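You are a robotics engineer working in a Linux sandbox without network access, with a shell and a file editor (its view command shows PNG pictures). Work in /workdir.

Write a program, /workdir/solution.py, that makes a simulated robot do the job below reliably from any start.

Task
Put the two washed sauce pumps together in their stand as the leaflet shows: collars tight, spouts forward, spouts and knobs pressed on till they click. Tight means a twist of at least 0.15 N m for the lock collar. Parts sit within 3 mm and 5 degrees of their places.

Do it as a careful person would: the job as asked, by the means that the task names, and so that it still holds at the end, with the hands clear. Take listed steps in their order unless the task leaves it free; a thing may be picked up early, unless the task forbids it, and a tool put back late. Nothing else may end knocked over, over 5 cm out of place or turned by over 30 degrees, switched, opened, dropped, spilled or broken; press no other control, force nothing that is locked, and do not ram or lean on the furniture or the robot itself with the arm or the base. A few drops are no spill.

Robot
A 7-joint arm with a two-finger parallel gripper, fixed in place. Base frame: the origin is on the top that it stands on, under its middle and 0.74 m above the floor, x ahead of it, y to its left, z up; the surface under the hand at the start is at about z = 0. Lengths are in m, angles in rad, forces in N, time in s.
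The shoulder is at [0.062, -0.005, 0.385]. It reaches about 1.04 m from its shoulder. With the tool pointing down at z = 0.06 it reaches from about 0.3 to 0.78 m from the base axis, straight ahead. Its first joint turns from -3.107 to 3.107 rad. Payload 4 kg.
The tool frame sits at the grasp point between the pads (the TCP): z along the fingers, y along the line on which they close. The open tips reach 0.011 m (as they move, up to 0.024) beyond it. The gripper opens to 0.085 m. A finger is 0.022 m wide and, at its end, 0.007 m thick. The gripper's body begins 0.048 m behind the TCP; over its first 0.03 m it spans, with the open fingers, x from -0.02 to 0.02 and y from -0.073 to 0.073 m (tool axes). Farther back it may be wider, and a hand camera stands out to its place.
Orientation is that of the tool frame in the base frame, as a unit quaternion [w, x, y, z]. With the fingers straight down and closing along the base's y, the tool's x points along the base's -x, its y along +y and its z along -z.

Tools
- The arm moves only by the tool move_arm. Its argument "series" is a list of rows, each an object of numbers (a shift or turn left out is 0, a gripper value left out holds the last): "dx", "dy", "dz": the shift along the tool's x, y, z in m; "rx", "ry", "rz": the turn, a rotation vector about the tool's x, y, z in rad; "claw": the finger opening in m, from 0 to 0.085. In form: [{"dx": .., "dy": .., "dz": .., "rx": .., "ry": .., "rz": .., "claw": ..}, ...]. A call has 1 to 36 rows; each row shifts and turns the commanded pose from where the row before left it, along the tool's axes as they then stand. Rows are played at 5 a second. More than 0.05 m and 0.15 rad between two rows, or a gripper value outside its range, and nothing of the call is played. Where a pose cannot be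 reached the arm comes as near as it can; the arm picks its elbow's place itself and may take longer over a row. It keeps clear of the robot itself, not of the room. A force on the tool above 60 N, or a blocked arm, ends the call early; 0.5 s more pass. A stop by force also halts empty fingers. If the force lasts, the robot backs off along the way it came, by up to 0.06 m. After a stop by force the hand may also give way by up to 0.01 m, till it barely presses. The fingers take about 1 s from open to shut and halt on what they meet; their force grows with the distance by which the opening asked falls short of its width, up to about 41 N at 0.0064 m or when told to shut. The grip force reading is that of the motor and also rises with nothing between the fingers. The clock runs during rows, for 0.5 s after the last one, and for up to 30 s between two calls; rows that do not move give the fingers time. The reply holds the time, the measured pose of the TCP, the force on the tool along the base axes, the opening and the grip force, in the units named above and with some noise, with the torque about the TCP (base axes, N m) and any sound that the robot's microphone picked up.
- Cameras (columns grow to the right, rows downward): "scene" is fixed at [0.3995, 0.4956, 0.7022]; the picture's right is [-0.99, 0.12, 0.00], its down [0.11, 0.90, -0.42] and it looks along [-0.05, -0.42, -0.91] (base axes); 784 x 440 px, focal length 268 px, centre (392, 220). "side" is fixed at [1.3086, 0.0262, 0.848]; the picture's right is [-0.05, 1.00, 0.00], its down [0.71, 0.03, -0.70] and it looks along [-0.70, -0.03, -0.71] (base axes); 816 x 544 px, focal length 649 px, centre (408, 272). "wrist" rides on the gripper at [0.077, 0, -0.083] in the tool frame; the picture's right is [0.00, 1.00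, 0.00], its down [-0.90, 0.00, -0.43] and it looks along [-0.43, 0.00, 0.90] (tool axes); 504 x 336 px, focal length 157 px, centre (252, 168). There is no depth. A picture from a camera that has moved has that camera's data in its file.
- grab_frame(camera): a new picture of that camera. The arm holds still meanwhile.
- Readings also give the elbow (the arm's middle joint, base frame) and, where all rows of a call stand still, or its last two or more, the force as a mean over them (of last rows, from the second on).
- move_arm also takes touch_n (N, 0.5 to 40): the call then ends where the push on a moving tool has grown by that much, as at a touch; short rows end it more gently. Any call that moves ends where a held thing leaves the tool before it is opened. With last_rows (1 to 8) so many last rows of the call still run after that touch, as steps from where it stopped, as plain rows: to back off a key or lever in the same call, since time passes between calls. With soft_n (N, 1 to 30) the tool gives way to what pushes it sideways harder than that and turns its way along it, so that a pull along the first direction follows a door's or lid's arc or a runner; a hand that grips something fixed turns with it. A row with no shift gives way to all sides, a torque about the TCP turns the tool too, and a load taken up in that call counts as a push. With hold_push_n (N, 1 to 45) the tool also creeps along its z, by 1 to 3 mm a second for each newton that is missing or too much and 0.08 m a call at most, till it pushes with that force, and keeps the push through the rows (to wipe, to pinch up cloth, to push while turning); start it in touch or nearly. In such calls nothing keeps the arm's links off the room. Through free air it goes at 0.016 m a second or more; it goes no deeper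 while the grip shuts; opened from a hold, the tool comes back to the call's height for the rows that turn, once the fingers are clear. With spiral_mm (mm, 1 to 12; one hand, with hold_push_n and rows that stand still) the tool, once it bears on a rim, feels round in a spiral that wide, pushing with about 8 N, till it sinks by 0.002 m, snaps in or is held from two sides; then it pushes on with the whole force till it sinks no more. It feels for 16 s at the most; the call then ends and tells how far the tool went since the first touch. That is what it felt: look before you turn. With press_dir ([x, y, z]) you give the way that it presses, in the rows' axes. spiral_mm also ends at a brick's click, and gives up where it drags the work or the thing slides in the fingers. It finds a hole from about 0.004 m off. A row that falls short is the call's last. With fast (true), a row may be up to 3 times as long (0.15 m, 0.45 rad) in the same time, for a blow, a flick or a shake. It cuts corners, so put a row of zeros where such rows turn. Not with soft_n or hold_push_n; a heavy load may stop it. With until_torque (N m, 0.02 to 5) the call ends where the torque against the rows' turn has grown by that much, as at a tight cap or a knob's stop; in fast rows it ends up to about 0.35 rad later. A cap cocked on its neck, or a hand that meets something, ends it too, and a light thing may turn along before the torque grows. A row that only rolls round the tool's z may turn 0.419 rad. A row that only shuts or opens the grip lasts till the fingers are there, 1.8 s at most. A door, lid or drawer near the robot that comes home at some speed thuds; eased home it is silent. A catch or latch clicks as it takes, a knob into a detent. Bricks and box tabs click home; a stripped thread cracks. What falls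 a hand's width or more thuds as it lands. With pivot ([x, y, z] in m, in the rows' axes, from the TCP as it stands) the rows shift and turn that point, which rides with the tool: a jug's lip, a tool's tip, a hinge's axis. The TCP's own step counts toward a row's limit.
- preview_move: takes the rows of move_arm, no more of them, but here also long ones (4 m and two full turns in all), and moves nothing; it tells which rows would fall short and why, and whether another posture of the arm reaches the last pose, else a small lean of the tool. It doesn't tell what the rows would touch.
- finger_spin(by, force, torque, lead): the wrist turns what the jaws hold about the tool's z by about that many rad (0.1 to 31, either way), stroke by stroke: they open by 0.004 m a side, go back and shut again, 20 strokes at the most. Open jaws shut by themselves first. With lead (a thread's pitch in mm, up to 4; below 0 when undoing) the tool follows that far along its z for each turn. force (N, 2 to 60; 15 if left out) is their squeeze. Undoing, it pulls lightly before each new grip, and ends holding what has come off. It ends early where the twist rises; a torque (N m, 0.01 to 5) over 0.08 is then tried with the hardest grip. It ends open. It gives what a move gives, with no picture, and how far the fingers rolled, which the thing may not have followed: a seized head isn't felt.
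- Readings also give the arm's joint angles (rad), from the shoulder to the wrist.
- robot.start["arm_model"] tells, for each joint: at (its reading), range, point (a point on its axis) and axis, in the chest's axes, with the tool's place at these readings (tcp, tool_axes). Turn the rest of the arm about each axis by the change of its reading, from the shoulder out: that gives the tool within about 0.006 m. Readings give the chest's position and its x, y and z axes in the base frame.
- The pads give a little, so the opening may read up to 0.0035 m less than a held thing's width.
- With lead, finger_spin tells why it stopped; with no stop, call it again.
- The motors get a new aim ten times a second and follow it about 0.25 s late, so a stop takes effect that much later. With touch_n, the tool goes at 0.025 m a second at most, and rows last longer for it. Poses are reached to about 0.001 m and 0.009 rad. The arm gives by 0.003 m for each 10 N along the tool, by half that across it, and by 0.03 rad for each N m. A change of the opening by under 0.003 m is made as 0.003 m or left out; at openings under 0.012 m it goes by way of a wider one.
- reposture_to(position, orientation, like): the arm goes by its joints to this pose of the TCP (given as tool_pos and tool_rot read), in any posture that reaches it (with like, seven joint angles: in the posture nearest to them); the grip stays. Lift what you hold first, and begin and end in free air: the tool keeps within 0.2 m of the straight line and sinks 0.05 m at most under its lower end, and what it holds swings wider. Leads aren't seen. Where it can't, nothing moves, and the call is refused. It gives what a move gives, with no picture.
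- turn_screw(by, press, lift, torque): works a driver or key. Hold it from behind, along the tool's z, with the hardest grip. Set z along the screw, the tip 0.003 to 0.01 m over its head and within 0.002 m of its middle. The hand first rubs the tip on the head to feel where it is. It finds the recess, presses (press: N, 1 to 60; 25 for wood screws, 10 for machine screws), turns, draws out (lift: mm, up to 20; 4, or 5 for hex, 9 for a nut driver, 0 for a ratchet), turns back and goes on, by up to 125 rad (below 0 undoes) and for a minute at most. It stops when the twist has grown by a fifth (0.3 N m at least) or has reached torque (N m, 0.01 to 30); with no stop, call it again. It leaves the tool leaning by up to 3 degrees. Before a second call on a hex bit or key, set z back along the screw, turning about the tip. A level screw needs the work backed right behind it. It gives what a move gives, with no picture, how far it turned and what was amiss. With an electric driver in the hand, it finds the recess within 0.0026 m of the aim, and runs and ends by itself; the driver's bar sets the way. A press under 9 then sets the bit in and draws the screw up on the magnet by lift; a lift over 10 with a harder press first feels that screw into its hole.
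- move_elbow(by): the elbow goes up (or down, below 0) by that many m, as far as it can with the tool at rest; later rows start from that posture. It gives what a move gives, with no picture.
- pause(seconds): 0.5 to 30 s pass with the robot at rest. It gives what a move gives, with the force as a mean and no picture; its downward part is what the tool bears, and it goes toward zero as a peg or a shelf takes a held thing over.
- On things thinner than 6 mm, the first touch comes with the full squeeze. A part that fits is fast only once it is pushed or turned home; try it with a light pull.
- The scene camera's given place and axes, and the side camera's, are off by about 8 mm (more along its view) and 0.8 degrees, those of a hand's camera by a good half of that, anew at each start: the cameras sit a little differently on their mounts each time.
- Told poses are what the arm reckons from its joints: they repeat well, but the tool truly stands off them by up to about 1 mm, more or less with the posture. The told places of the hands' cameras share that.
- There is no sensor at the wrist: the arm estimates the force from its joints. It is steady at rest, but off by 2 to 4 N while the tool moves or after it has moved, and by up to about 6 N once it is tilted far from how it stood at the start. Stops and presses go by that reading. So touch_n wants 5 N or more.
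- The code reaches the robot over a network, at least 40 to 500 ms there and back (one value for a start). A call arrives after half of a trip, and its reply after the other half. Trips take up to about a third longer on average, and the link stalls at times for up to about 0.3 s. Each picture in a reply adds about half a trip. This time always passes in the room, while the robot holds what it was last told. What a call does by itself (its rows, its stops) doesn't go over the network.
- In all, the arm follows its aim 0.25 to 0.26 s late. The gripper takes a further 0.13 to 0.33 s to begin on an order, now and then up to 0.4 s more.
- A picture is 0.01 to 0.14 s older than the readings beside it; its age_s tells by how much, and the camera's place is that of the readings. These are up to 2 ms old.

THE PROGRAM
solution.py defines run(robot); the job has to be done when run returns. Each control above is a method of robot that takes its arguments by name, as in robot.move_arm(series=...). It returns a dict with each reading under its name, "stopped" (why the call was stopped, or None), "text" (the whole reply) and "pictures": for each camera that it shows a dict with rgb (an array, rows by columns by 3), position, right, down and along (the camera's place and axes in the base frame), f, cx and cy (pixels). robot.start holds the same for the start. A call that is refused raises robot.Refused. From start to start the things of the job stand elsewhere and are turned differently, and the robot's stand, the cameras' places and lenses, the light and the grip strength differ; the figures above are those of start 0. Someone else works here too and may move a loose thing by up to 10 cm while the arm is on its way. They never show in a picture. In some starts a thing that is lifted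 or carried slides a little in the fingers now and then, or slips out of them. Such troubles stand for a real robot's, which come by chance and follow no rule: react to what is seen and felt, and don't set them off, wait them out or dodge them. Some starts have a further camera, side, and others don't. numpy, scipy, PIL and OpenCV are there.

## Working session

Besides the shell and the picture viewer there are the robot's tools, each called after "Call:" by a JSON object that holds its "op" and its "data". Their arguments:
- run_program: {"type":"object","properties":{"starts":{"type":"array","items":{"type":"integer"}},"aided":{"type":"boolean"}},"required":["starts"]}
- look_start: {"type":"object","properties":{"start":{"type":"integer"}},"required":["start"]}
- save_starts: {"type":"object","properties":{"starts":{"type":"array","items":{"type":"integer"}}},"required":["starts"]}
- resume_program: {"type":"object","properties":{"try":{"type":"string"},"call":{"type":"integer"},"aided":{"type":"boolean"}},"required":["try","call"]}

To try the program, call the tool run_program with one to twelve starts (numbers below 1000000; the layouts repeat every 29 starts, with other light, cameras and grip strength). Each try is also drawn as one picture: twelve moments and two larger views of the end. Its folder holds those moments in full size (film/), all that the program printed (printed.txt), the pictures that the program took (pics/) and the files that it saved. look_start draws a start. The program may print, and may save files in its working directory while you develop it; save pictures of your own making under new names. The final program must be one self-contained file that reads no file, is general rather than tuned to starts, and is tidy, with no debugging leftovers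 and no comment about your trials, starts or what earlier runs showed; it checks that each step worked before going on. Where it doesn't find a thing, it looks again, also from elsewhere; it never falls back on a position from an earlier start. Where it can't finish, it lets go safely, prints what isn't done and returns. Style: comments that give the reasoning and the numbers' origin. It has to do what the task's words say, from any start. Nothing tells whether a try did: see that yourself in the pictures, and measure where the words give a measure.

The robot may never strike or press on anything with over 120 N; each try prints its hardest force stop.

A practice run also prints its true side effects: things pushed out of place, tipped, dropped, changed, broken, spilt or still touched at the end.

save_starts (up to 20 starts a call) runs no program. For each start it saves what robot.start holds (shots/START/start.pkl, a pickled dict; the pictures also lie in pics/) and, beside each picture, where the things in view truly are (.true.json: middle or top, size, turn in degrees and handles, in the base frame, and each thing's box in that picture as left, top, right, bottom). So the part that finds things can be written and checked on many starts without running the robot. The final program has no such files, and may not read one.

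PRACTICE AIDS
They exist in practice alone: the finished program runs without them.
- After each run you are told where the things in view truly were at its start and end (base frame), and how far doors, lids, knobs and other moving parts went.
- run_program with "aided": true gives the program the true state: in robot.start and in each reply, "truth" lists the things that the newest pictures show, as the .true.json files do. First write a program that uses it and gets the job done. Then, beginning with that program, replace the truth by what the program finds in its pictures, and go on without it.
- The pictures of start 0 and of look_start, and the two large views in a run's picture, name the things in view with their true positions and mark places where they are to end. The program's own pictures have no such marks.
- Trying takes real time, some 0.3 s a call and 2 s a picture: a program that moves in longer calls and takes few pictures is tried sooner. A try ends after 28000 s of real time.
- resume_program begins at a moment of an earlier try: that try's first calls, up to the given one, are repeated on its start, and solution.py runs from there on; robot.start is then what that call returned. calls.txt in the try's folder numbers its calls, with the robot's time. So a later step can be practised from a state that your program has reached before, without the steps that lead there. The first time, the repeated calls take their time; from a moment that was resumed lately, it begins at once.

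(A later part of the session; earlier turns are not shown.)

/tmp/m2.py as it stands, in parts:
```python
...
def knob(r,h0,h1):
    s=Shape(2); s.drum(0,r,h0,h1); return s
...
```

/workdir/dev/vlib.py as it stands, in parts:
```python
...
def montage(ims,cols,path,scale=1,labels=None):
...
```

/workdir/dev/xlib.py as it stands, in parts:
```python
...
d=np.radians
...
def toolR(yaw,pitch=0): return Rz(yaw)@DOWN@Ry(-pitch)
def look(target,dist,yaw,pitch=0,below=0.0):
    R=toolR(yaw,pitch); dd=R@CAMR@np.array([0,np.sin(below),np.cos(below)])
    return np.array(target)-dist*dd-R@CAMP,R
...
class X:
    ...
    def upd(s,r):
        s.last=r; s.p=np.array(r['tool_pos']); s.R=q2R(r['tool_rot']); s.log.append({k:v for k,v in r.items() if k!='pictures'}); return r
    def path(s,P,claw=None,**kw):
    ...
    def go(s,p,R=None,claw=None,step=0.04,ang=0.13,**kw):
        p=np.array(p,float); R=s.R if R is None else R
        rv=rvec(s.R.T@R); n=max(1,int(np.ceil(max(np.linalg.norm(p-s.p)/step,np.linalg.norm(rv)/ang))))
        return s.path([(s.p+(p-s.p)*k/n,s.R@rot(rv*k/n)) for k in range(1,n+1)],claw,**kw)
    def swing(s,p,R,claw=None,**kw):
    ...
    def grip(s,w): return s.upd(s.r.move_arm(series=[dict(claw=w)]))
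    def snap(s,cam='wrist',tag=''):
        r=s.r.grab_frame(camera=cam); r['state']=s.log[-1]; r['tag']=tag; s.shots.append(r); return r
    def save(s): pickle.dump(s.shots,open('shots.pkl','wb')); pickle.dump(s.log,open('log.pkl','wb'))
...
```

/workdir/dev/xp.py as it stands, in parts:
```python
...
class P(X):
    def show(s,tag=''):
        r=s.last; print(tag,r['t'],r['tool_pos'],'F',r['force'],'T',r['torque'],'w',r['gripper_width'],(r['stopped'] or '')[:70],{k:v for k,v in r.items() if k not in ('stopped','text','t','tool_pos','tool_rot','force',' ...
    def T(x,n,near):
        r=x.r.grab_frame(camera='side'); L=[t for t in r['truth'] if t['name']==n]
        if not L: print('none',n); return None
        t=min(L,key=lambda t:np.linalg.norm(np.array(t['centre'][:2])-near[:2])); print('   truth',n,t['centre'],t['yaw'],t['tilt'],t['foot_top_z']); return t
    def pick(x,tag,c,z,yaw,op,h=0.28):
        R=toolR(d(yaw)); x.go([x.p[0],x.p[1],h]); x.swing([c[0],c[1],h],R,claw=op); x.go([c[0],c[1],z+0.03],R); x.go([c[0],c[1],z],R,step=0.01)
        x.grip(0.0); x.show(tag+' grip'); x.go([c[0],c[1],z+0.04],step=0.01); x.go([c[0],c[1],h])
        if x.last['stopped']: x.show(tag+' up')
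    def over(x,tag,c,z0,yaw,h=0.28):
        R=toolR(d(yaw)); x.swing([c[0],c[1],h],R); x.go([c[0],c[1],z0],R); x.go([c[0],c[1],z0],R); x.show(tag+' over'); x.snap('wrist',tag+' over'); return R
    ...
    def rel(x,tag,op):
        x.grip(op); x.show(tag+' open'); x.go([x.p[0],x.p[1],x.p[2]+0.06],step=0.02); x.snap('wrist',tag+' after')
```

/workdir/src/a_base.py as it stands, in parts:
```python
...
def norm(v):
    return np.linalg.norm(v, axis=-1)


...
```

Call:
{"op": "resume_program", "data": {"try": "011_start4", "call": 105, "aided": true}}

```text
start 4: the program ran to its end; ended at 396 s after 60 calls; force stops 0; side effects: none; picture: runs/012_start4/film.png
truly, at the start (base frame, m): sauce jar middle [0.726, -0.152, 0.062], turned 34.0 degrees; pump cover middle [0.737, -0.382, 0.055], turned -35.0 degrees; pump plunger middle [0.327, 0.012, 0.077], turned -45.0 degrees; portion ring middle [0.544, 0.132, 0.008], turned 109.0 degrees; outlet valve middle [0.358, 0.338, 0.007], turned 45.0 degrees; sauce jar middle [0.67, -0.012, 0.059], turned 26.0 degrees; pump cover middle [0.576, -0.212, 0.063], turned 130.0 degrees; valve ball middle [0.463, 0.156, 0.017], turned -51.0 degrees; pump plunger middle [0.286, 0.054, 0.077], turned -45.0 degrees; portion ring middle [0.216, 0.132, 0.016], turned 111.0 degrees; outlet valve middle [0.563, 0.069, 0.011], turned 93.0 degrees; lock collar middle [0.384, 0.182, 0.017], turned -45.0 degrees; ketchup knob middle [0.295, 0.18, 0.021], turned -41.0 degrees; sauce spout middle [0.249, 0.098, 0.04], turned 135.0 degrees; lock collar middle [0.329, 0.135, 0.017], turned -45.0 degrees; mustard knob middle [0.384, 0.087, 0.021], turned -45.0 degrees
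truly, at the end (base frame, m): sauce jar middle [0.546, -0.072, 0.062], turned 134.0 degrees; pump cover middle [0.737, -0.382, 0.055], turned -35.0 degrees; valve ball middle [0.617, 0.053, 0.009], turned -52.0 degrees; pump plunger middle [0.327, 0.012, 0.077], turned -45.0 degrees; portion ring middle [0.533, -0.085, 0.153], turned 111.0 degrees; outlet valve middle [0.358, 0.338, 0.007], turned 45.0 degrees; sauce jar middle [0.669, -0.012, 0.059], turned 26.0 degrees; pump cover middle [0.546, -0.072, 0.081], turned 134.0 degrees; valve ball middle [0.463, 0.156, 0.017], turned -51.0 degrees; pump plunger middle [0.534, -0.085, 0.123], turned -48.0 degrees; portion ring middle [0.216, 0.132, 0.016], turned 111.0 degrees; outlet valve middle [0.563, 0.069, 0.011], turned 93.0 degrees; lock collar middle [0.533, -0.084, 0.136], turned 138.0 degrees; ketchup knob middle [0.534, -0.085, 0.195], turned -39.0 degrees; sauce spout middle [0.249, 0.098, 0.04], turned 135.0 degrees; lock collar middle [0.329, 0.135, 0.017], turned -45.0 degrees
topped in row 12: the force on the tool changed by as much as was ask {}
   truth portion ring [0.532, -0.085, 0.153] 110.0 0 [0.145, 0.161]
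   truth pump plunger [0.533, -0.085, 0.123] -49.0 0 [0.054, 0.191]
ring open 338.3 [0.5315, -0.0846, 0.1718] F [-1.6, 0.8, 2.5] T [-0.23, 0.06, 0.17] w 0.0447  {}
   truth portion ring [0.533, -0.085, 0.153] 111.0 0 [0.145, 0.161]
knob grip 351.9 [0.2952, 0.1801, 0.0432] F [-1.2, 1.0, 2.8] T [-0.24, -0.21, 0.01] w 0.036  {}
knob over 363.1 [0.5335, -0.0855, 0.2346] F [-2.1, 2.4, 2.0] T [-0.48, -0.05, 0.03] w 0.036  {}
   truth ketchup knob [0.534, -0.085, 0.213] -41.0 0 [0.2, 0.226]
knob down 367.8 [0.5333, -0.0855, 0.2183] F [-1.1, 1.7, 2.8] T [-0.33, -0.11, 0.13] w 0.036 stopped in row 5: the force on the tool changed by as much as was aske {}
   truth ketchup knob [0.533, -0.085, 0.196] -41.0 0 [0.183, 0.209]
   truth pump plunger [0.534, -0.085, 0.123] -49.0 0 [0.054, 0.191]
knob press 371.7 [0.5334, -0.0856, 0.2182] F [-1.8, 0.9, 9.5] T [-0.24, -0.15, 0.08] w 0.036  {}
knob press 373.3 [0.5341, -0.0859, 0.218] F [-1.9, 0.5, 13.1] T [-0.11, -0.14, 0.03] w 0.036  {}
knob press 374.9 [0.5342, -0.0859, 0.2179] F [-1.7, 0.4, 20.9] T [0.03, -0.04, 0.01] w 0.036  {}
   truth ketchup knob [0.534, -0.085, 0.196] -41.0 0 [0.183, 0.209]
   truth pump plunger [0.534, -0.085, 0.122] -49.0 0 [0.054, 0.191]
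knob press 377.9 [0.5339, -0.0859, 0.2178] F [-1.5, 0.3, 28.2] T [-0.1, -0.15, 0.04] w 0.036  {}
knob press 379.5 [0.5339, -0.0859, 0.2173] F [-2.5, 0.5, 32.3] T [-0.16, -0.21, 0.01] w 0.036  {'heard': 'snap'}
knob press 381.1 [0.534, -0.0858, 0.2172] F [-3.1, 0.0, 39.3] T [-0.13, -0.12, 0.0] w 0.036  {}
   truth ketchup knob [0.534, -0.085, 0.195] -41.0 0 [0.182, 0.208]
   truth pump plunger [0.534, -0.085, 0.122] -49.0 0 [0.054, 0.191]
knob press 384.2 [0.5335, -0.0857, 0.2137] F [0.2, -0.4, 41.1] T [-0.21, 0.09, 0.06] w 0.0357  {}
   truth ketchup knob [0.534, -0.085, 0.195] -40.0 0 [0.182, 0.208]
   truth pump plunger [0.534, -0.085, 0.122] -49.0 0 [0.054, 0.191]
knob up 387.5 [0.5337, -0.0856, 0.2135] F [-0.5, -0.8, 37.5] T [-0.27, -0.26, -0.02] w 0.0357  {}
   truth ketchup knob [0.534, -0.085, 0.195] -39.0 0 [0.182, 0.208]
   truth pump plunger [0.534, -0.085, 0.122] -48.0 0 [0.054, 0.191]
knob open 391.3 [0.5338, -0.0852, 0.2129] F [-1.6, 0.5, 1.1] T [-0.21, -0.06, 0.14] w 0.06  {}
   truth ketchup knob [0.534, -0.085, 0.195] -39.0 0 [0.182, 0.208]
   truth pump plunger [0.534, -0.085, 0.123] -48.0 0 [0.054, 0.191]
```

```bash
cd /workdir; cat runs/012_start4/printed.txt; tail -3 runs/012_start4/calls.txt
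```

```text
ring grip 317.1 [0.5438, 0.1321, 0.0273] F [-1.9, -0.7, 3.7] T [0.12, -0.18, 0.31] w 0.0241  {}
ring over 328.0 [0.5337, -0.0846, 0.2253] F [-1.4, 0.8, 1.1] T [-0.07, -0.17, -0.05] w 0.0241  {}
   truth portion ring [0.535, -0.085, 0.206] 110.0 1 [0.198, 0.214]
ring down 334.2 [0.5314, -0.0846, 0.1718] F [-1.1, 1.0, 3.1] T [-0.23, 0.09, 0.16] w 0.0241 stopped in row 12: the force on the tool changed by as much as was ask {}
   truth portion ring [0.532, -0.085, 0.153] 110.0 0 [0.145, 0.161]
   truth pump plunger [0.533, -0.085, 0.123] -49.0 0 [0.054, 0.191]
ring open 338.3 [0.5315, -0.0846, 0.1718] F [-1.6, 0.8, 2.5] T [-0.23, 0.06, 0.17] w 0.0447  {}
   truth portion ring [0.533, -0.085, 0.153] 111.0 0 [0.145, 0.161]
knob grip 351.9 [0.2952, 0.1801, 0.0432] F [-1.2, 1.0, 2.8] T [-0.24, -0.21, 0.01] w 0.036  {}
knob over 363.1 [0.5335, -0.0855, 0.2346] F [-2.1, 2.4, 2.0] T [-0.48, -0.05, 0.03] w 0.036  {}
   truth ketchup knob [0.534, -0.085, 0.213] -41.0 0 [0.2, 0.226]
knob down 367.8 [0.5333, -0.0855, 0.2183] F [-1.1, 1.7, 2.8] T [-0.33, -0.11, 0.13] w 0.036 stopped in row 5: the force on the tool changed by as much as was aske {}
   truth ketchup knob [0.533, -0.085, 0.196] -41.0 0 [0.183, 0.209]
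   truth pump plunger [0.534, -0.085, 0.123] -49.0 0 [0.054, 0.191]
knob press 371.7 [0.5334, -0.0856, 0.2182] F [-1.8, 0.9, 9.5] T [-0.24, -0.15, 0.08] w 0.036  {}
knob press 373.3 [0.5341, -0.0859, 0.218] F [-1.9, 0.5, 13.1] T [-0.11, -0.14, 0.03] w 0.036  {}
knob press 374.9 [0.5342, -0.0859, 0.2179] F [-1.7, 0.4, 20.9] T [0.03, -0.04, 0.01] w 0.036  {}
   truth ketchup knob [0.534, -0.085, 0.196] -41.0 0 [0.183, 0.209]
   truth pump plunger [0.534, -0.085, 0.122] -49.0 0 [0.054, 0.191]
knob press 377.9 [0.5339, -0.0859, 0.2178] F [-1.5, 0.3, 28.2] T [-0.1, -0.15, 0.04] w 0.036  {}
knob press 379.5 [0.5339, -0.0859, 0.2173] F [-2.5, 0.5, 32.3] T [-0.16, -0.21, 0.01] w 0.036  {'heard': 'snap'}
knob press 381.1 [0.534, -0.0858, 0.2172] F [-3.1, 0.0, 39.3] T [-0.13, -0.12, 0.0] w 0.036  {}
   truth ketchup knob [0.534, -0.085, 0.195] -41.0 0 [0.182, 0.208]
   truth pump plunger [0.534, -0.085, 0.122] -49.0 0 [0.054, 0.191]
knob press 384.2 [0.5335, -0.0857, 0.2137] F [0.2, -0.4, 41.1] T [-0.21, 0.09, 0.06] w 0.0357  {}
   truth ketchup knob [0.534, -0.085, 0.195] -40.0 0 [0.182, 0.208]
   truth pump plunger [0.534, -0.085, 0.122] -49.0 0 [0.054, 0.191]
knob up 387.5 [0.5337, -0.0856, 0.2135] F [-0.5, -0.8, 37.5] T [-0.27, -0.26, -0.02] w 0.0357  {}
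   truth ketchup knob [0.534, -0.085, 0.195] -39.0 0 [0.182, 0.208]
   truth pump plunger [0.534, -0.085, 0.122] -48.0 0 [0.054, 0.191]
knob open 391.3 [0.5338, -0.0852, 0.2129] F [-1.6, 0.5, 1.1] T [-0.21, -0.06, 0.14] w 0.06  {}
   truth ketchup knob [0.534, -0.085, 0.195] -39.0 0 [0.182, 0.208]
   truth pump plunger [0.534, -0.085, 0.123] -48.0 0 [0.054, 0.191]
163 393.6 s grab_frame
164 394.3 s grab_frame
165 395.0 s grab_frame
```

View /workdir/runs/012_start4/film.png

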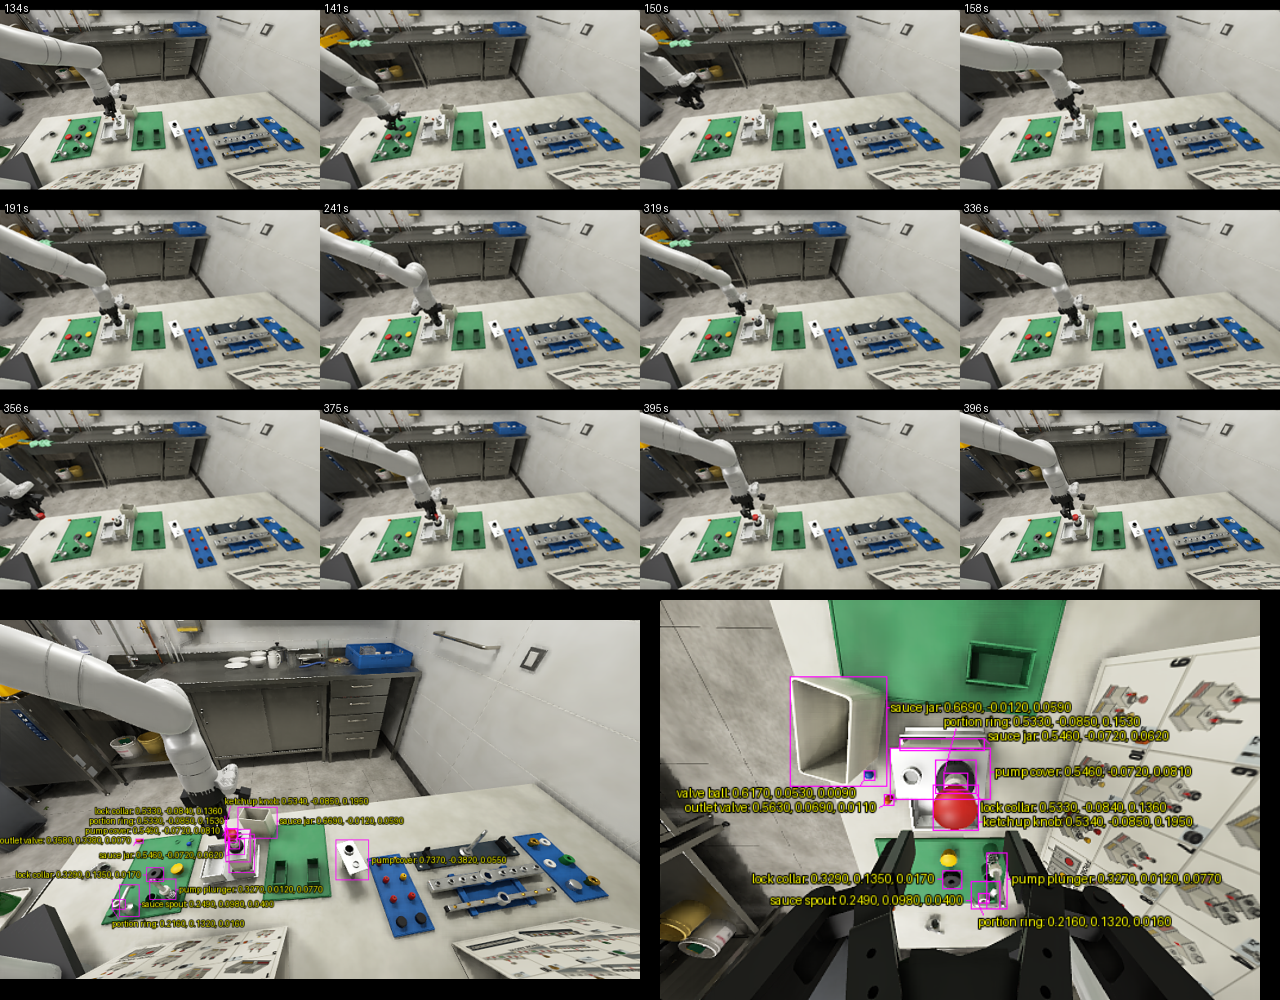

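```bash
cd /workdir; sed -n 88,112p runs/012_start4/calls.txt; ls runs/012_start4 runs/012_start4/pics; head -c 1500 runs/012_start4/pics/*side.json | head -60
```

```text
88 153.0 s move_arm
89 155.1 s move_arm
90 156.3 s move_arm
91 156.8 s grab_frame
92 157.6 s grab_frame
93 159.0 s move_arm
94 163.3 s move_arm
95 163.8 s grab_frame
96 190.6 s finger_spin
97 191.1 s grab_frame
98 191.8 s grab_frame
99 241.5 s finger_spin
100 242.0 s grab_frame
101 242.7 s grab_frame
102 301.8 s finger_spin
103 302.2 s grab_frame
104 303.0 s grab_frame
105 303.8 s grab_frame
106 305.6 s move_arm
107 311.4 s move_arm
108 313.5 s move_arm
109 315.1 s move_arm
110 317.1 s move_arm
111 318.9 s move_arm
112 321.9 s move_arm
runs/012_start4:
calls.txt
film
film.png
log.pkl
pics
printed.txt
shots.pkl
solution.py

runs/012_start4/pics:
139_wrist.json
139_wrist.png
151_wrist.json
151_wrist.png
152_side.json
152_side.png
155_side.json
155_side.png
156_side.json
156_side.png
157_wrist.json
157_wrist.png
161_wrist.json
161_wrist.png
162_side.json
162_side.png
174_wrist.json
174_wrist.png
175_side.json
175_side.png
178_side.json
178_side.png
179_side.json
179_side.png
180_wrist.json
180_wrist.png
185_side.json
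185_side.png
186_side.json
186_side.png
190_side.json
190_side.png
191_side.json
191_side.png
193_side.json
193_side.png
194_side.json
194_side.png
195_wrist.json
195_wrist.png
197_side.json
197_side.png
198_side.json
198_side.png
201_wrist.json
201_wrist.png
202_side.json
202_side.png
203_side.json
203_side.png
==> runs/012_start4/pics/152_side.json <==
{"position": [1.112, -0.1004, 0.9405], "right": [0.167, 0.986, 0.0], "down": [0.8169, -0.1384, -0.56], "along": [-0.5521, 0.0935, -0.8285], "f": 717.0, "cx": 408.0, "cy": 272.0, "age_s": 0.077}
==> runs/012_start4/pics/155_side.json <==
{"position": [1.112, -0.1004, 0.9405], "right": [0.167, 0.986, 0.0], "down": [0.8169, -0.1384, -0.56], "along": [-0.5521, 0.0935, -0.8285], "f": 717.0, "cx": 408.0, "cy": 272.0, "age_s": 0.063}
==> runs/012_start4/pics/156_side.json <==
{"position": [1.112, -0.1004, 0.9405], "right": [0.167, 0.986, 0.0], "down": [0.8169, -0.1384, -0.56], "along": [-0.5521, 0.0935, -0.8285], "f": 717.0, "cx": 408.0, "cy": 272.0, "age_s": 0.091}
==> runs/012_start4/pics/162_side.json <==
{"position": [1.112, -0.1004, 0.9405], "right": [0.167, 0.986, 0.0], "down": [0.8169, -0.1384, -0.56], "along": [-0.5521, 0.0935, -0.8285], "f": 717.0, "cx": 408.0, "cy": 272.0, "age_s": 0.074}
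==> runs/012_start4/pics/175_side.json <==
{"position": [1.112, -0.1004, 0.9405], "right": [0.167, 0.986, 0.0], "down": [0.8169, -0.1384, -0.56], "along": [-0.5521, 0.0935, -0.8285], "f": 717.0, "cx": 408.0, "cy": 272.0, "age_s": 0.06}
==> runs/012_start4/pics/178_side.json <==
{"position": [1.112, -0.1004, 0.9405], "right": [0.167, 0.986, 0.0], "down": [0.8169, -0.1384, -0.56], "along": [-0.5521, 0.0935, -0.8285], "f": 717.0, "cx": 408.0, "cy": 272.0, "age_s": 0.061}
==> runs/012_start4/pics/179_side.json <==
{"position": [1.112, -0.1004, 0.9405], "right": [0.167, 0.986, 0.0], "down": [0.8169, -0.1384, -0.56], "along": [-0.5521, 0.0935, -0.8285], "f": 717.0, "cx": 408.0, "cy": 272.0, "age_s": 0.08}
==> runs/012_start4/pics/185_side.json <==
{"position": [1.112, -0.1004, 0.9405], "right": [0.167, 0.986, 0.0], "down": [0.8169, -0.1384, -0.56], "along": [-0.5521, 0.0935, -0.8285], "f": 717.0, "cx": 408.0, "cy": 272.0, "age_s": 0.121}
==> runs/012_start4/pics/186_side.json <==
{"position": [1.112, -0.1004, 0.9405], "right": [0.167, 0.986, 0.0], "down": [0.8169, -0.1384, -0.56], "along": [-0.5521, 0.0935, -0.8285], "f": 717.0, "cx": 408.0, "cy": 272.0, "age_s": 0.11}
==> runs/012_start4/pics/190_side.json <==
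{"position": [1.112, -0.1004, 0.9405], "right": [0.167, 0.986, 0.0], "down": [0.8169, -0.1384, -0.56], "along": [-0.5521, 0.0935, -0.8285], "f": 717.0, "cx": 408.0, "cy": 272.0, "age_s": 0.102}
==> runs/012_start4/pics/191_side.json <==
{"position": [1.112, -0.1004, 0.9405], "right": [0.167, 0.986, 0.0], "down": [0.8169, -0.1384, -0.56], "along": [-0.5521, 0.0935, -0.8285], "f": 717.0, "cx": 408.0, "cy": 272.0, "age_s": 0.111}
==> runs/012_start4/pics/193_side.json <==
{"position": [1.112, -0.1004, 0.9405], "right": [0.167, 0.986, 0.0], "down": [0.8169, -0.1384, -0.56], "along": [-0.5521, 0.0935, -0.8285], "f": 717.0, "cx": 408.0, "cy": 272.0, "age_s": 0.114}
==> runs/012_start4/pics/194_side.json <==
{"position": [1.112, -0.1004, 0.9405], "right": [0.167, 0.986, 0.0], "down": [0.8169, -0.1384, -0.56], "along": [-0.5521, 0.0935, -0.8285], "f": 717.0, "cx": 408.0, "cy": 272.0, "age_s": 0.103}
==> runs/012_start4/pics/197_side.json <==
{"position": [1.112, -0.1004, 0.9405], "right": [0.167, 0.986, 0.0], "down": [0.8169, -0.1384, -0.56], "along": [-0.5521, 0.0935, -0.8285], "f": 717.0, "cx": 408.0, "cy": 272.0, "age_s": 0.107}
==> runs/012_start4/pics/198_side.json <==
{"position": [1.112, -0.1004, 0.9405], "right": [0.167, 0.986, 0.0], "down": [0.8169, -0.1384, -0.56], "along": [-0.5521, 0.0935, -0.8285], "f": 717.0, "cx": 408.0, "cy": 272.0, "age_s": 0.096}
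==> runs/012_start4/pics/202_side.json <==
{"position": [1.112, -0.1004, 0.9405], "right": [0.167, 0.986, 0.0], "down": [0.8169, -0.1384, -0.56], "along": [-0.5521, 0.0935, -0.8285], "f": 717.0, "cx": 408.0, "cy": 272.0, "age_s": 0.068}
==> runs/012_start4/pics/203_side.json <==
{"position": [1.112, -0.1004, 0.9405], "right": [0.167, 0.986, 0.0], "down": [0.8169, -0.1384, -0.56], "along": [-0.5521, 0.0935, -0.8285], "f": 717.0, "cx": 408.0, "cy": 272.0, "age_s": 0.113}
```

```bash
cd /workdir
cat > solution.py <<'E'
import sys,os,time
sys.path.insert(0,'/workdir/dev')
from xp import *
def run(robot):
    x=P(robot); B=np.array([0.5487,-0.073,0])
    def TT():
        r=x.r.grab_frame(camera='side')
        for n in ('lock collar','pump plunger','pump cover'):
            L=[t for t in r['truth'] if t['name']==n]
            t=min(L,key=lambda t:np.linalg.norm(np.array(t['centre'][:2])-B[:2])); print('      ',n,t['centre'],t['yaw'],t['tilt'],t['foot_top_z'],end='')
        print()
    x.upd(robot.pause(seconds=0.5)); x.show('start'); TT()
    for k in range(8):
        x.upd(robot.finger_spin(by=2.0,force=20,torque=0.2,lead=2.5)); x.show('spin'); TT()
    x.snap('wrist','collar'); x.save()
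E
```

```text
(no output)
```

Call:
{"op": "resume_program", "data": {"try": "011_start4", "call": 95, "aided": true}}

```text
start 4: the program ran to its end; ended at 320 s after 19 calls; force stops 0; side effects: none; picture: runs/013_start4/film.png
truly, at the start (base frame, m): sauce jar middle [0.726, -0.152, 0.062], turned 34.0 degrees; pump cover middle [0.737, -0.382, 0.055], turned -35.0 degrees; pump plunger middle [0.327, 0.012, 0.077], turned -45.0 degrees; portion ring middle [0.544, 0.132, 0.008], turned 109.0 degrees; outlet valve middle [0.358, 0.338, 0.007], turned 45.0 degrees; sauce jar middle [0.67, -0.012, 0.059], turned 26.0 degrees; pump cover middle [0.576, -0.212, 0.063], turned 130.0 degrees; valve ball middle [0.463, 0.156, 0.017], turned -51.0 degrees; pump plunger middle [0.286, 0.054, 0.077], turned -45.0 degrees; portion ring middle [0.216, 0.132, 0.016], turned 111.0 degrees; outlet valve middle [0.563, 0.069, 0.011], turned 93.0 degrees; lock collar middle [0.384, 0.182, 0.017], turned -45.0 degrees; ketchup knob middle [0.295, 0.18, 0.021], turned -41.0 degrees; sauce spout middle [0.249, 0.098, 0.04], turned 135.0 degrees; lock collar middle [0.329, 0.135, 0.017], turned -45.0 degrees; mustard knob middle [0.384, 0.087, 0.021], turned -45.0 degrees
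truly, at the end (base frame, m): sauce jar middle [0.547, -0.072, 0.062], turned 135.0 degrees; pump cover middle [0.737, -0.382, 0.055], turned -35.0 degrees; valve ball middle [0.617, 0.053, 0.009], turned -52.0 degrees; pump plunger middle [0.327, 0.012, 0.077], turned -45.0 degrees; portion ring middle [0.544, 0.132, 0.008], turned 109.0 degrees; outlet valve middle [0.358, 0.338, 0.007], turned 45.0 degrees; sauce jar middle [0.669, -0.012, 0.059], turned 26.0 degrees; pump cover middle [0.547, -0.071, 0.081], turned 134.0 degrees; valve ball middle [0.463, 0.156, 0.017], turned -51.0 degrees; pump plunger middle [0.534, -0.084, 0.123], turned 108.0 degrees; portion ring middle [0.216, 0.132, 0.016], turned 111.0 degrees; outlet valve middle [0.563, 0.069, 0.011], turned 93.0 degrees; lock collar middle [0.534, -0.084, 0.135], turned 128.0 degrees; ketchup knob middle [0.295, 0.18, 0.021], turned -41.0 degrees; sauce spout middle [0.249, 0.098, 0.04], turned 135.0 degrees; lock collar middle [0.329, 0.135, 0.017], turned -45.0 degrees
gers rolled': 2.007, 'strokes': 2}
       lock collar [0.536, -0.085, 0.136] -110.0 0 [0.127, 0.145]       pump plunger [0.536, -0.085, 0.123] -44.0 0 [0.054, 0.191]       pump cover [0.549, -0.073, 0.081] 135.0 0 [0.026, 0.136]
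spin 192.8 [0.5356, -0.0858, 0.1624] F [-1.8, 0.5, 0.7] T [-0.18, -0.24, 0.02] w 0.0635  {'fingers rolled': 2.007, 'strokes': 3}
       lock collar [0.536, -0.085, 0.135] 135.0 0 [0.126, 0.144]       pump plunger [0.536, -0.085, 0.123] -44.0 0 [0.054, 0.191]       pump cover [0.549, -0.073, 0.081] 135.0 0 [0.026, 0.136]
spin 211.9 [0.5357, -0.0844, 0.1675] F [-0.8, 0.9, 1.0] T [-0.18, -0.05, 0.06] w 0.0119 the grip shut on nothing {'fingers rolled': 0.873, 'strokes': 1}
       lock collar [0.535, -0.085, 0.135] 85.0 0 [0.126, 0.144]       pump plunger [0.535, -0.085, 0.123] -39.0 1 [0.054, 0.191]       pump cover [0.548, -0.072, 0.081] 135.0 0 [0.026, 0.136]
spin 227.6 [0.5346, -0.084, 0.1678] F [-2.0, -0.7, 0.8] T [-0.04, -0.26, 0.05] w 0.0188  {'fingers rolled': 2.007, 'strokes': 2}
       lock collar [0.534, -0.084, 0.135] 88.0 0 [0.126, 0.144]       pump plunger [0.534, -0.084, 0.123] -154.0 0 [0.054, 0.191]       pump cover [0.547, -0.072, 0.081] 134.0 0 [0.026, 0.136]
spin 250.4 [0.534, -0.0841, 0.1677] F [-1.9, 0.4, 1.5] T [-0.05, -0.1, 0.04] w 0.0183  {'fingers rolled': 2.007, 'strokes': 2}
       lock collar [0.534, -0.084, 0.135] 93.0 0 [0.126, 0.144]       pump plunger [0.535, -0.084, 0.123] 91.0 0 [0.054, 0.191]       pump cover [0.547, -0.072, 0.081] 134.0 0 [0.026, 0.136]
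spin 273.3 [0.5336, -0.0846, 0.1676] F [-1.6, 0.7, 0.8] T [-0.04, 0.01, -0.07] w 0.0188  {'fingers rolled': 2.007, 'strokes': 2}
       lock collar [0.534, -0.084, 0.135] 98.0 0 [0.126, 0.144]       pump plunger [0.534, -0.084, 0.123] -23.0 0 [0.054, 0.191]       pump cover [0.547, -0.072, 0.081] 134.0 0 [0.026, 0.136]
spin 295.5 [0.5341, -0.0843, 0.1676] F [-1.5, 1.4, 1.8] T [-0.38, -0.18, 0.1] w 0.0188  {'fingers rolled': 2.007, 'strokes': 2}
       lock collar [0.534, -0.084, 0.135] 111.0 0 [0.126, 0.144]       pump plunger [0.535, -0.084, 0.123] -137.0 0 [0.054, 0.191]       pump cover [0.547, -0.072, 0.081] 134.0 0 [0.026, 0.136]
spin 318.3 [0.5347, -0.084, 0.1677] F [-2.8, 0.2, 1.1] T [-0.31, -0.28, 0.12] w 0.0188  {'fingers rolled': 2.007, 'strokes': 2}
       lock collar [0.534, -0.084, 0.135] 128.0 0 [0.126, 0.144]       pump plunger [0.534, -0.084, 0.123] 108.0 0 [0.054, 0.191]       pump cover [0.547, -0.071, 0.081] 134.0 0 [0.026, 0.136]
```

```bash
cd /workdir; head -8 runs/013_start4/printed.txt
```

```text
start 165.6 [0.5382, -0.0853, 0.1632] F [-1.4, 2.4, 2.0] T [-0.29, -0.06, 0.01] w 0.0429  {}
       lock collar [0.537, -0.086, 0.144] 6.0 3 [0.133, 0.154]       pump plunger [0.537, -0.085, 0.123] -45.0 0 [0.054, 0.191]       pump cover [0.549, -0.073, 0.081] 135.0 0 [0.026, 0.136]
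spin 174.9 [0.5364, -0.086, 0.1628] F [-1.7, 1.5, 1.4] T [-0.27, -0.18, 0.0] w 0.0635  {'fingers rolled': 2.007, 'strokes': 2}
       lock collar [0.536, -0.085, 0.136] -110.0 0 [0.127, 0.145]       pump plunger [0.536, -0.085, 0.123] -44.0 0 [0.054, 0.191]       pump cover [0.549, -0.073, 0.081] 135.0 0 [0.026, 0.136]
spin 192.8 [0.5356, -0.0858, 0.1624] F [-1.8, 0.5, 0.7] T [-0.18, -0.24, 0.02] w 0.0635  {'fingers rolled': 2.007, 'strokes': 3}
       lock collar [0.536, -0.085, 0.135] 135.0 0 [0.126, 0.144]       pump plunger [0.536, -0.085, 0.123] -44.0 0 [0.054, 0.191]       pump cover [0.549, -0.073, 0.081] 135.0 0 [0.026, 0.136]
spin 211.9 [0.5357, -0.0844, 0.1675] F [-0.8, 0.9, 1.0] T [-0.18, -0.05, 0.06] w 0.0119 the grip shut on nothing {'fingers rolled': 0.873, 'strokes': 1}
       lock collar [0.535, -0.085, 0.135] 85.0 0 [0.126, 0.144]       pump plunger [0.535, -0.085, 0.123] -39.0 1 [0.054, 0.191]       pump cover [0.548, -0.072, 0.081] 135.0 0 [0.026, 0.136]
```

```bash
cd /workdir
cat > solution.py <<'E'
import sys,os,time
sys.path.insert(0,'/workdir/dev')
from xp import *
def run(robot):
    x=P(robot); B=np.array([0.5487,-0.073,0])
    def TT():
        r=x.r.grab_frame(camera='side')
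        for n in ('lock collar','pump cover'):
            L=[t for t in r['truth'] if t['name']==n]
            t=min(L,key=lambda t:np.linalg.norm(np.array(t['centre'][:2])-B[:2])); print('      ',n,t['centre'],t['yaw'],t['tilt'],t['foot_top_z'],end='')
        print()
    x.upd(robot.pause(seconds=0.5)); x.grip(0.06); TT()
    x.go([0.5365,-0.085,0.1535],toolR(d(180)),step=0.005); x.show('low')
    for by,tq in ((15,0.2),(3,0.35),(3,0.6),(3,1.0)):
        x.upd(robot.finger_spin(by=by,force=20,torque=tq,lead=2.5)); x.show('spin %g'%tq); TT()
    x.snap('wrist','collar'); x.save()
E
```

```text
(no output)
```

Call:
{"op": "resume_program", "data": {"try": "011_start4", "call": 95, "aided": true}}

```text
start 4: the program ran to its end; ended at 279 s after 13 calls; force stops 0; side effects: none; picture: runs/014_start4/film.png
truly, at the start (base frame, m): sauce jar middle [0.726, -0.152, 0.062], turned 34.0 degrees; pump cover middle [0.737, -0.382, 0.055], turned -35.0 degrees; pump plunger middle [0.327, 0.012, 0.077], turned -45.0 degrees; portion ring middle [0.544, 0.132, 0.008], turned 109.0 degrees; outlet valve middle [0.358, 0.338, 0.007], turned 45.0 degrees; sauce jar middle [0.67, -0.012, 0.059], turned 26.0 degrees; pump cover middle [0.576, -0.212, 0.063], turned 130.0 degrees; valve ball middle [0.463, 0.156, 0.017], turned -51.0 degrees; pump plunger middle [0.286, 0.054, 0.077], turned -45.0 degrees; portion ring middle [0.216, 0.132, 0.016], turned 111.0 degrees; outlet valve middle [0.563, 0.069, 0.011], turned 93.0 degrees; lock collar middle [0.384, 0.182, 0.017], turned -45.0 degrees; ketchup knob middle [0.295, 0.18, 0.021], turned -41.0 degrees; sauce spout middle [0.249, 0.098, 0.04], turned 135.0 degrees; lock collar middle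 [0.329, 0.135, 0.017], turned -45.0 degrees; mustard knob middle [0.384, 0.087, 0.021], turned -45.0 degrees
truly, at the end (base frame, m): sauce jar middle [0.546, -0.073, 0.062], turned 133.0 degrees; pump cover middle [0.737, -0.382, 0.055], turned -35.0 degrees; pump plunger middle [0.327, 0.012, 0.077], turned -45.0 degrees; portion ring middle [0.544, 0.132, 0.008], turned 109.0 degrees; outlet valve middle [0.358, 0.338, 0.007], turned 45.0 degrees; sauce jar middle [0.669, -0.012, 0.059], turned 26.0 degrees; pump cover middle [0.545, -0.073, 0.081], turned 134.0 degrees; valve ball middle [0.463, 0.156, 0.017], turned -51.0 degrees; pump plunger middle [0.533, -0.085, 0.123], turned -46.0 degrees; portion ring middle [0.216, 0.132, 0.016], turned 111.0 degrees; outlet valve middle [0.563, 0.069, 0.011], turned 93.0 degrees; lock collar middle [0.532, -0.086, 0.132], turned 5.0 degrees; ketchup knob middle [0.295, 0.18, 0.021], turned -41.0 degrees; sauce spout middle [0.249, 0.098, 0.04], turned 135.0 degrees; lock collar middle [0.329, 0.135, 0.017], turned -45.0 degrees; mustard knob middle [0.384, 0.087, 0.021], turned -45.0 degrees
       lock collar [0.536, -0.086, 0.136] 7.0 0 [0.127, 0.145]       pump cover [0.549, -0.073, 0.081] 135.0 0 [0.026, 0.136]
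low 169.3 [0.5366, -0.0855, 0.1533] F [-2.4, 2.0, 2.0] T [-0.44, -0.31, 0.28] w 0.0609  {}
spin 0.2 231.0 [0.5335, -0.0852, 0.1492] F [-1.1, 0.7, 1.7] T [-0.08, -0.1, 0.03] w 0.0635 the twist at the wrist rose to the torque asked for {'fingers rolled': 12.147, 'strokes': 6}
       lock collar [0.534, -0.085, 0.132] 8.0 0 [0.123, 0.141]       pump cover [0.547, -0.072, 0.081] 136.0 0 [0.026, 0.136]
spin 0.35 245.6 [0.5336, -0.0847, 0.1494] F [-1.3, -0.9, 1.6] T [0.16, -0.07, 0.21] w 0.0632 the twist at the wrist rose to the torque asked for {'fingers rolled': 0.192, 'strokes': 2}
       lock collar [0.533, -0.085, 0.132] 5.0 0 [0.123, 0.141]       pump cover [0.546, -0.073, 0.081] 133.0 0 [0.026, 0.136]
spin 0.6 259.6 [0.5339, -0.0846, 0.1492] F [-2.7, 0.8, 1.0] T [-0.13, -0.18, -0.08] w 0.0629 the twist at the wrist rose to the torque asked for {'fingers rolled': 0.035, 'strokes': 2}
       lock collar [0.532, -0.086, 0.132] 7.0 0 [0.123, 0.141]       pump cover [0.545, -0.073, 0.081] 135.0 0 [0.026, 0.136]
spin 1 277.2 [0.5338, -0.0845, 0.1491] F [-0.5, 0.5, 0.6] T [-0.07, 0.05, 0.13] w 0.0632 the twist at the wrist rose to the torque asked for {'fingers rolled': 0.908, 'strokes': 2}
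       lock collar [0.532, -0.086, 0.132] 5.0 0 [0.123, 0.141]       pump cover [0.545, -0.073, 0.081] 134.0 0 [0.026, 0.136]
```

```bash
cd /workdir
cat > solution.py <<'E'
import sys,os,time
sys.path.insert(0,'/workdir/dev')
from xp import *
def run(robot):
    x=P(robot); C=np.array([0.533,-0.0852,0]); N=C+RS@[0.049,0,0]
    x.go([x.p[0],x.p[1],0.30])
    for yaw in (135,225):
        x.swing(*look(S+[0,0,0.04],0.3,d(yaw),0)); x.snap('wrist','stand')
    x.pick('valve',[0.563,0.069],0.031,90,0.04)
    R=x.over('valve',N,0.185,45); t=x.T('outlet valve',N); p=x.p+np.r_[N[:2]-t['centre'][:2],0]; x.go(p,R)
    x.go([p[0],p[1],0.13],R,step=0.005,touch_n=7); x.show('valve down'); x.T('outlet valve',N); x.snap('wrist','valve down')
    x.rel('valve',0.03); x.T('outlet valve',N)
    x.go([x.p[0],x.p[1],0.30])
    for yaw in (90,135,180):
        x.swing(*look(np.array([0.24,0.09,0.03]),0.2,d(yaw),0)); x.snap('wrist','spout')
    x.pick('spout',[0.232,0.081],0.042,45+0*180,0.055)
    x.snap('wrist','spout held')
    R=x.over('spout',N,0.185,45); t=x.T('sauce spout',N); p=x.p+np.r_[N[:2]+0.024*RS[:2,0]-t['centre'][:2],0]; x.go(p,R)
    x.go([p[0],p[1],0.13],R,step=0.005,touch_n=7); x.show('spout down'); x.T('sauce spout',N); x.snap('wrist','spout down')
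    for k in range(8):
        x.go([p[0],p[1],x.p[2]-0.003],R,step=0.002); x.show('spout press'); 
        if k%3==2: x.T('sauce spout',N)
        if x.last['force'][2]>38 or x.last['stopped'] or x.last.get('heard'): break
    x.T('sauce spout',N)
    x.rel('spout',0.055);x.T('sauce spout',N); x.T('outlet valve',N)
    x.save()
E
```

```text
(no output)
```

Call:
{"op": "resume_program", "data": {"try": "014_start4", "call": 102, "aided": true}}

```text
start 4: the program crashed; ended at 331 s after 48 calls; force stops 0; side effects: none; picture: runs/015_start4/film.png
truly, at the start (base frame, m): sauce jar middle [0.726, -0.152, 0.062], turned 34.0 degrees; pump cover middle [0.737, -0.382, 0.055], turned -35.0 degrees; pump plunger middle [0.327, 0.012, 0.077], turned -45.0 degrees; portion ring middle [0.544, 0.132, 0.008], turned 109.0 degrees; outlet valve middle [0.358, 0.338, 0.007], turned 45.0 degrees; sauce jar middle [0.67, -0.012, 0.059], turned 26.0 degrees; pump cover middle [0.576, -0.212, 0.063], turned 130.0 degrees; valve ball middle [0.463, 0.156, 0.017], turned -51.0 degrees; pump plunger middle [0.286, 0.054, 0.077], turned -45.0 degrees; portion ring middle [0.216, 0.132, 0.016], turned 111.0 degrees; outlet valve middle [0.563, 0.069, 0.011], turned 93.0 degrees; lock collar middle [0.384, 0.182, 0.017], turned -45.0 degrees; ketchup knob middle [0.295, 0.18, 0.021], turned -41.0 degrees; sauce spout middle [0.249, 0.098, 0.04], turned 135.0 degrees; lock collar middle [0.329, 0.135, 0.017], turned -45.0 degrees; mustard knob middle [0.384, 0.087, 0.021], turned -45.0 degrees
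truly, at the end (base frame, m): sauce jar middle [0.547, -0.073, 0.062], turned 133.0 degrees; pump cover middle [0.737, -0.382, 0.055], turned -35.0 degrees; pump plunger middle [0.327, 0.012, 0.077], turned -45.0 degrees; portion ring middle [0.544, 0.132, 0.008], turned 109.0 degrees; outlet valve middle [0.358, 0.338, 0.007], turned 45.0 degrees; sauce jar middle [0.669, -0.012, 0.059], turned 26.0 degrees; pump cover middle [0.546, -0.073, 0.081], turned 134.0 degrees; valve ball middle [0.463, 0.156, 0.017], turned -51.0 degrees; pump plunger middle [0.533, -0.085, 0.123], turned -46.0 degrees; portion ring middle [0.216, 0.132, 0.016], turned 111.0 degrees; outlet valve middle [0.574, -0.049, 0.135], turned 55.0 degrees; lock collar middle [0.533, -0.085, 0.132], turned 5.0 degrees; ketchup knob middle [0.295, 0.18, 0.021], turned -41.0 degrees; sauce spout middle [0.249, 0.098, 0.04], turned 135.0 degrees; lock collar middle [0.329, 0.135, 0.017], turned -45.0 degrees; mustard knob middle [0.384, 0.087, 0.021], turned -45.0 degrees
valve grip 269.5 [0.5639, 0.0673, 0.0346] F [-3.3, -0.6, 9.9] T [-0.87, -0.23, -0.01] w 0.0133  {}
valve over 280.2 [0.5685, -0.0504, 0.186] F [-1.7, 1.1, -0.3] T [-0.31, -0.07, -0.01] w 0.0133  {}
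   truth outlet valve [0.57, -0.049, 0.162] 49.0 1 [0.151, 0.174]
valve down 285.3 [0.5653, -0.0525, 0.1644] F [-1.8, -0.4, 3.0] T [-0.22, -0.02, 0.19] w 0.0133 stopped in row 7: the force on the tool changed by as much as was aske {}
   truth outlet valve [0.567, -0.051, 0.141] 49.0 1 [0.13, 0.152]
valve open 288.5 [0.5656, -0.0524, 0.1643] F [-1.2, -0.5, 1.9] T [-0.2, -0.03, 0.19] w 0.0296  {}
   truth outlet valve [0.574, -0.049, 0.135] 55.0 39 [0.121, 0.15]
spout grip 314.6 [0.2327, 0.0806, 0.2166] F [-0.9, 0.9, 2.4] T [-0.21, -0.04, 0.3] w 0.0  {}
spout over 324.3 [0.5677, -0.0506, 0.1854] F [-2.1, -0.3, -0.1] T [0.02, -0.1, 0.09] w 0.0  {}
   truth sauce spout [0.249, 0.098, 0.04] 135.0 0 [0.008, 0.072]
Traceback (most recent call last):
  File "solution.py", line 19, in run
    x.go([p[0],p[1],0.13],R,step=0.005,touch_n=7); x.show('spout down'); x.T('sauce spout',N); x.snap('wrist','spout down')
    ~~~~^^^^^^^^^^^^^^^^^^^^^^^^^^^^^^^^^^^^^^^^^
  File "/workdir/dev/xlib.py", line 47, in go
    return s.path([(s.p+(p-s.p)*k/n,s.R@rot(rv*k/n)) for k in range(1,n+1)],claw,**kw)
           ~~~~~~^^^^^^^^^^^^^^^^^^^^^^^^^^^^^^^^^^^^^^^^^^^^^^^^^^^^^^^^^^^^^^^^^^^^^
  File "/workdir/dev/xlib.py", line 41, in path
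    s.upd(s.r.move_arm(series=rows,**kw)); P=P[36:]
          ~~~~~~~~~~~~^^^^^^^^^^^^^^^^^^
Refused: row 1 steps farther than a row can; nothing moved
```

```bash
cd /workdir; cat runs/015_start4/calls.txt | tail -50 | tr '\n' ';'; cat > /tmp/a.py <<'E'
exec(open('/workdir/dev/meas.py').read())
import glob
from PIL import Image
fs=sorted(glob.glob('/workdir/runs/015_start4/pics/*wrist.png')); print(fs)
montage([np.array(Image.open(f).convert('RGB')) for f in fs],3,'/tmp/m.jpg',1.2)
E
python3 /tmp/a.py
```

```text
100 231.0 s finger_spin;101 231.5 s grab_frame;102 245.6 s finger_spin;103 248.1 s move_arm;104 251.6 s move_arm;105 252.1 s grab_frame;106 255.7 s move_arm;107 256.2 s grab_frame;108 258.0 s move_arm;109 262.6 s move_arm;110 265.6 s move_arm;111 267.5 s move_arm;112 269.5 s move_arm;113 271.4 s move_arm;114 274.4 s move_arm;115 277.4 s move_arm;116 279.0 s move_arm;117 280.2 s move_arm;118 280.7 s grab_frame;119 281.4 s grab_frame;120 282.9 s move_arm;121 285.3 s move_arm;122 285.9 s grab_frame;123 286.6 s grab_frame;124 288.5 s move_arm;125 290.1 s move_arm;126 290.6 s grab_frame;127 291.4 s grab_frame;128 293.0 s move_arm;129 296.0 s move_arm;130 296.5 s grab_frame;131 300.0 s move_arm;132 300.5 s grab_frame;133 302.9 s move_arm;134 303.4 s grab_frame;135 305.4 s move_arm;136 308.6 s move_arm;137 311.2 s move_arm;138 312.4 s move_arm;139 314.6 s move_arm;140 315.8 s move_arm;141 317.5 s move_arm;142 318.0 s grab_frame;143 321.5 s move_arm;144 323.1 s move_arm;145 324.3 s move_arm;146 324.8 s grab_frame;147 325.5 s grab_frame;148 328.8 s move_arm;149 330.2 s move_arm;['/workdir/runs/015_start4/pics/140_wrist.png', '/workdir/runs/015_start4/pics/142_wrist.png', '/workdir/runs/015_start4/pics/155_wrist.png', '/workdir/runs/015_start4/pics/160_wrist.png', '/workdir/runs/015_start4/pics/163_wrist.png',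 '/workdir/runs/015_start4/pics/168_wrist.png', '/workdir/runs/015_start4/pics/170_wrist.png', '/workdir/runs/015_start4/pics/172_wrist.png', '/workdir/runs/015_start4/pics/181_wrist.png', '/workdir/runs/015_start4/pics/185_wrist.png']
```

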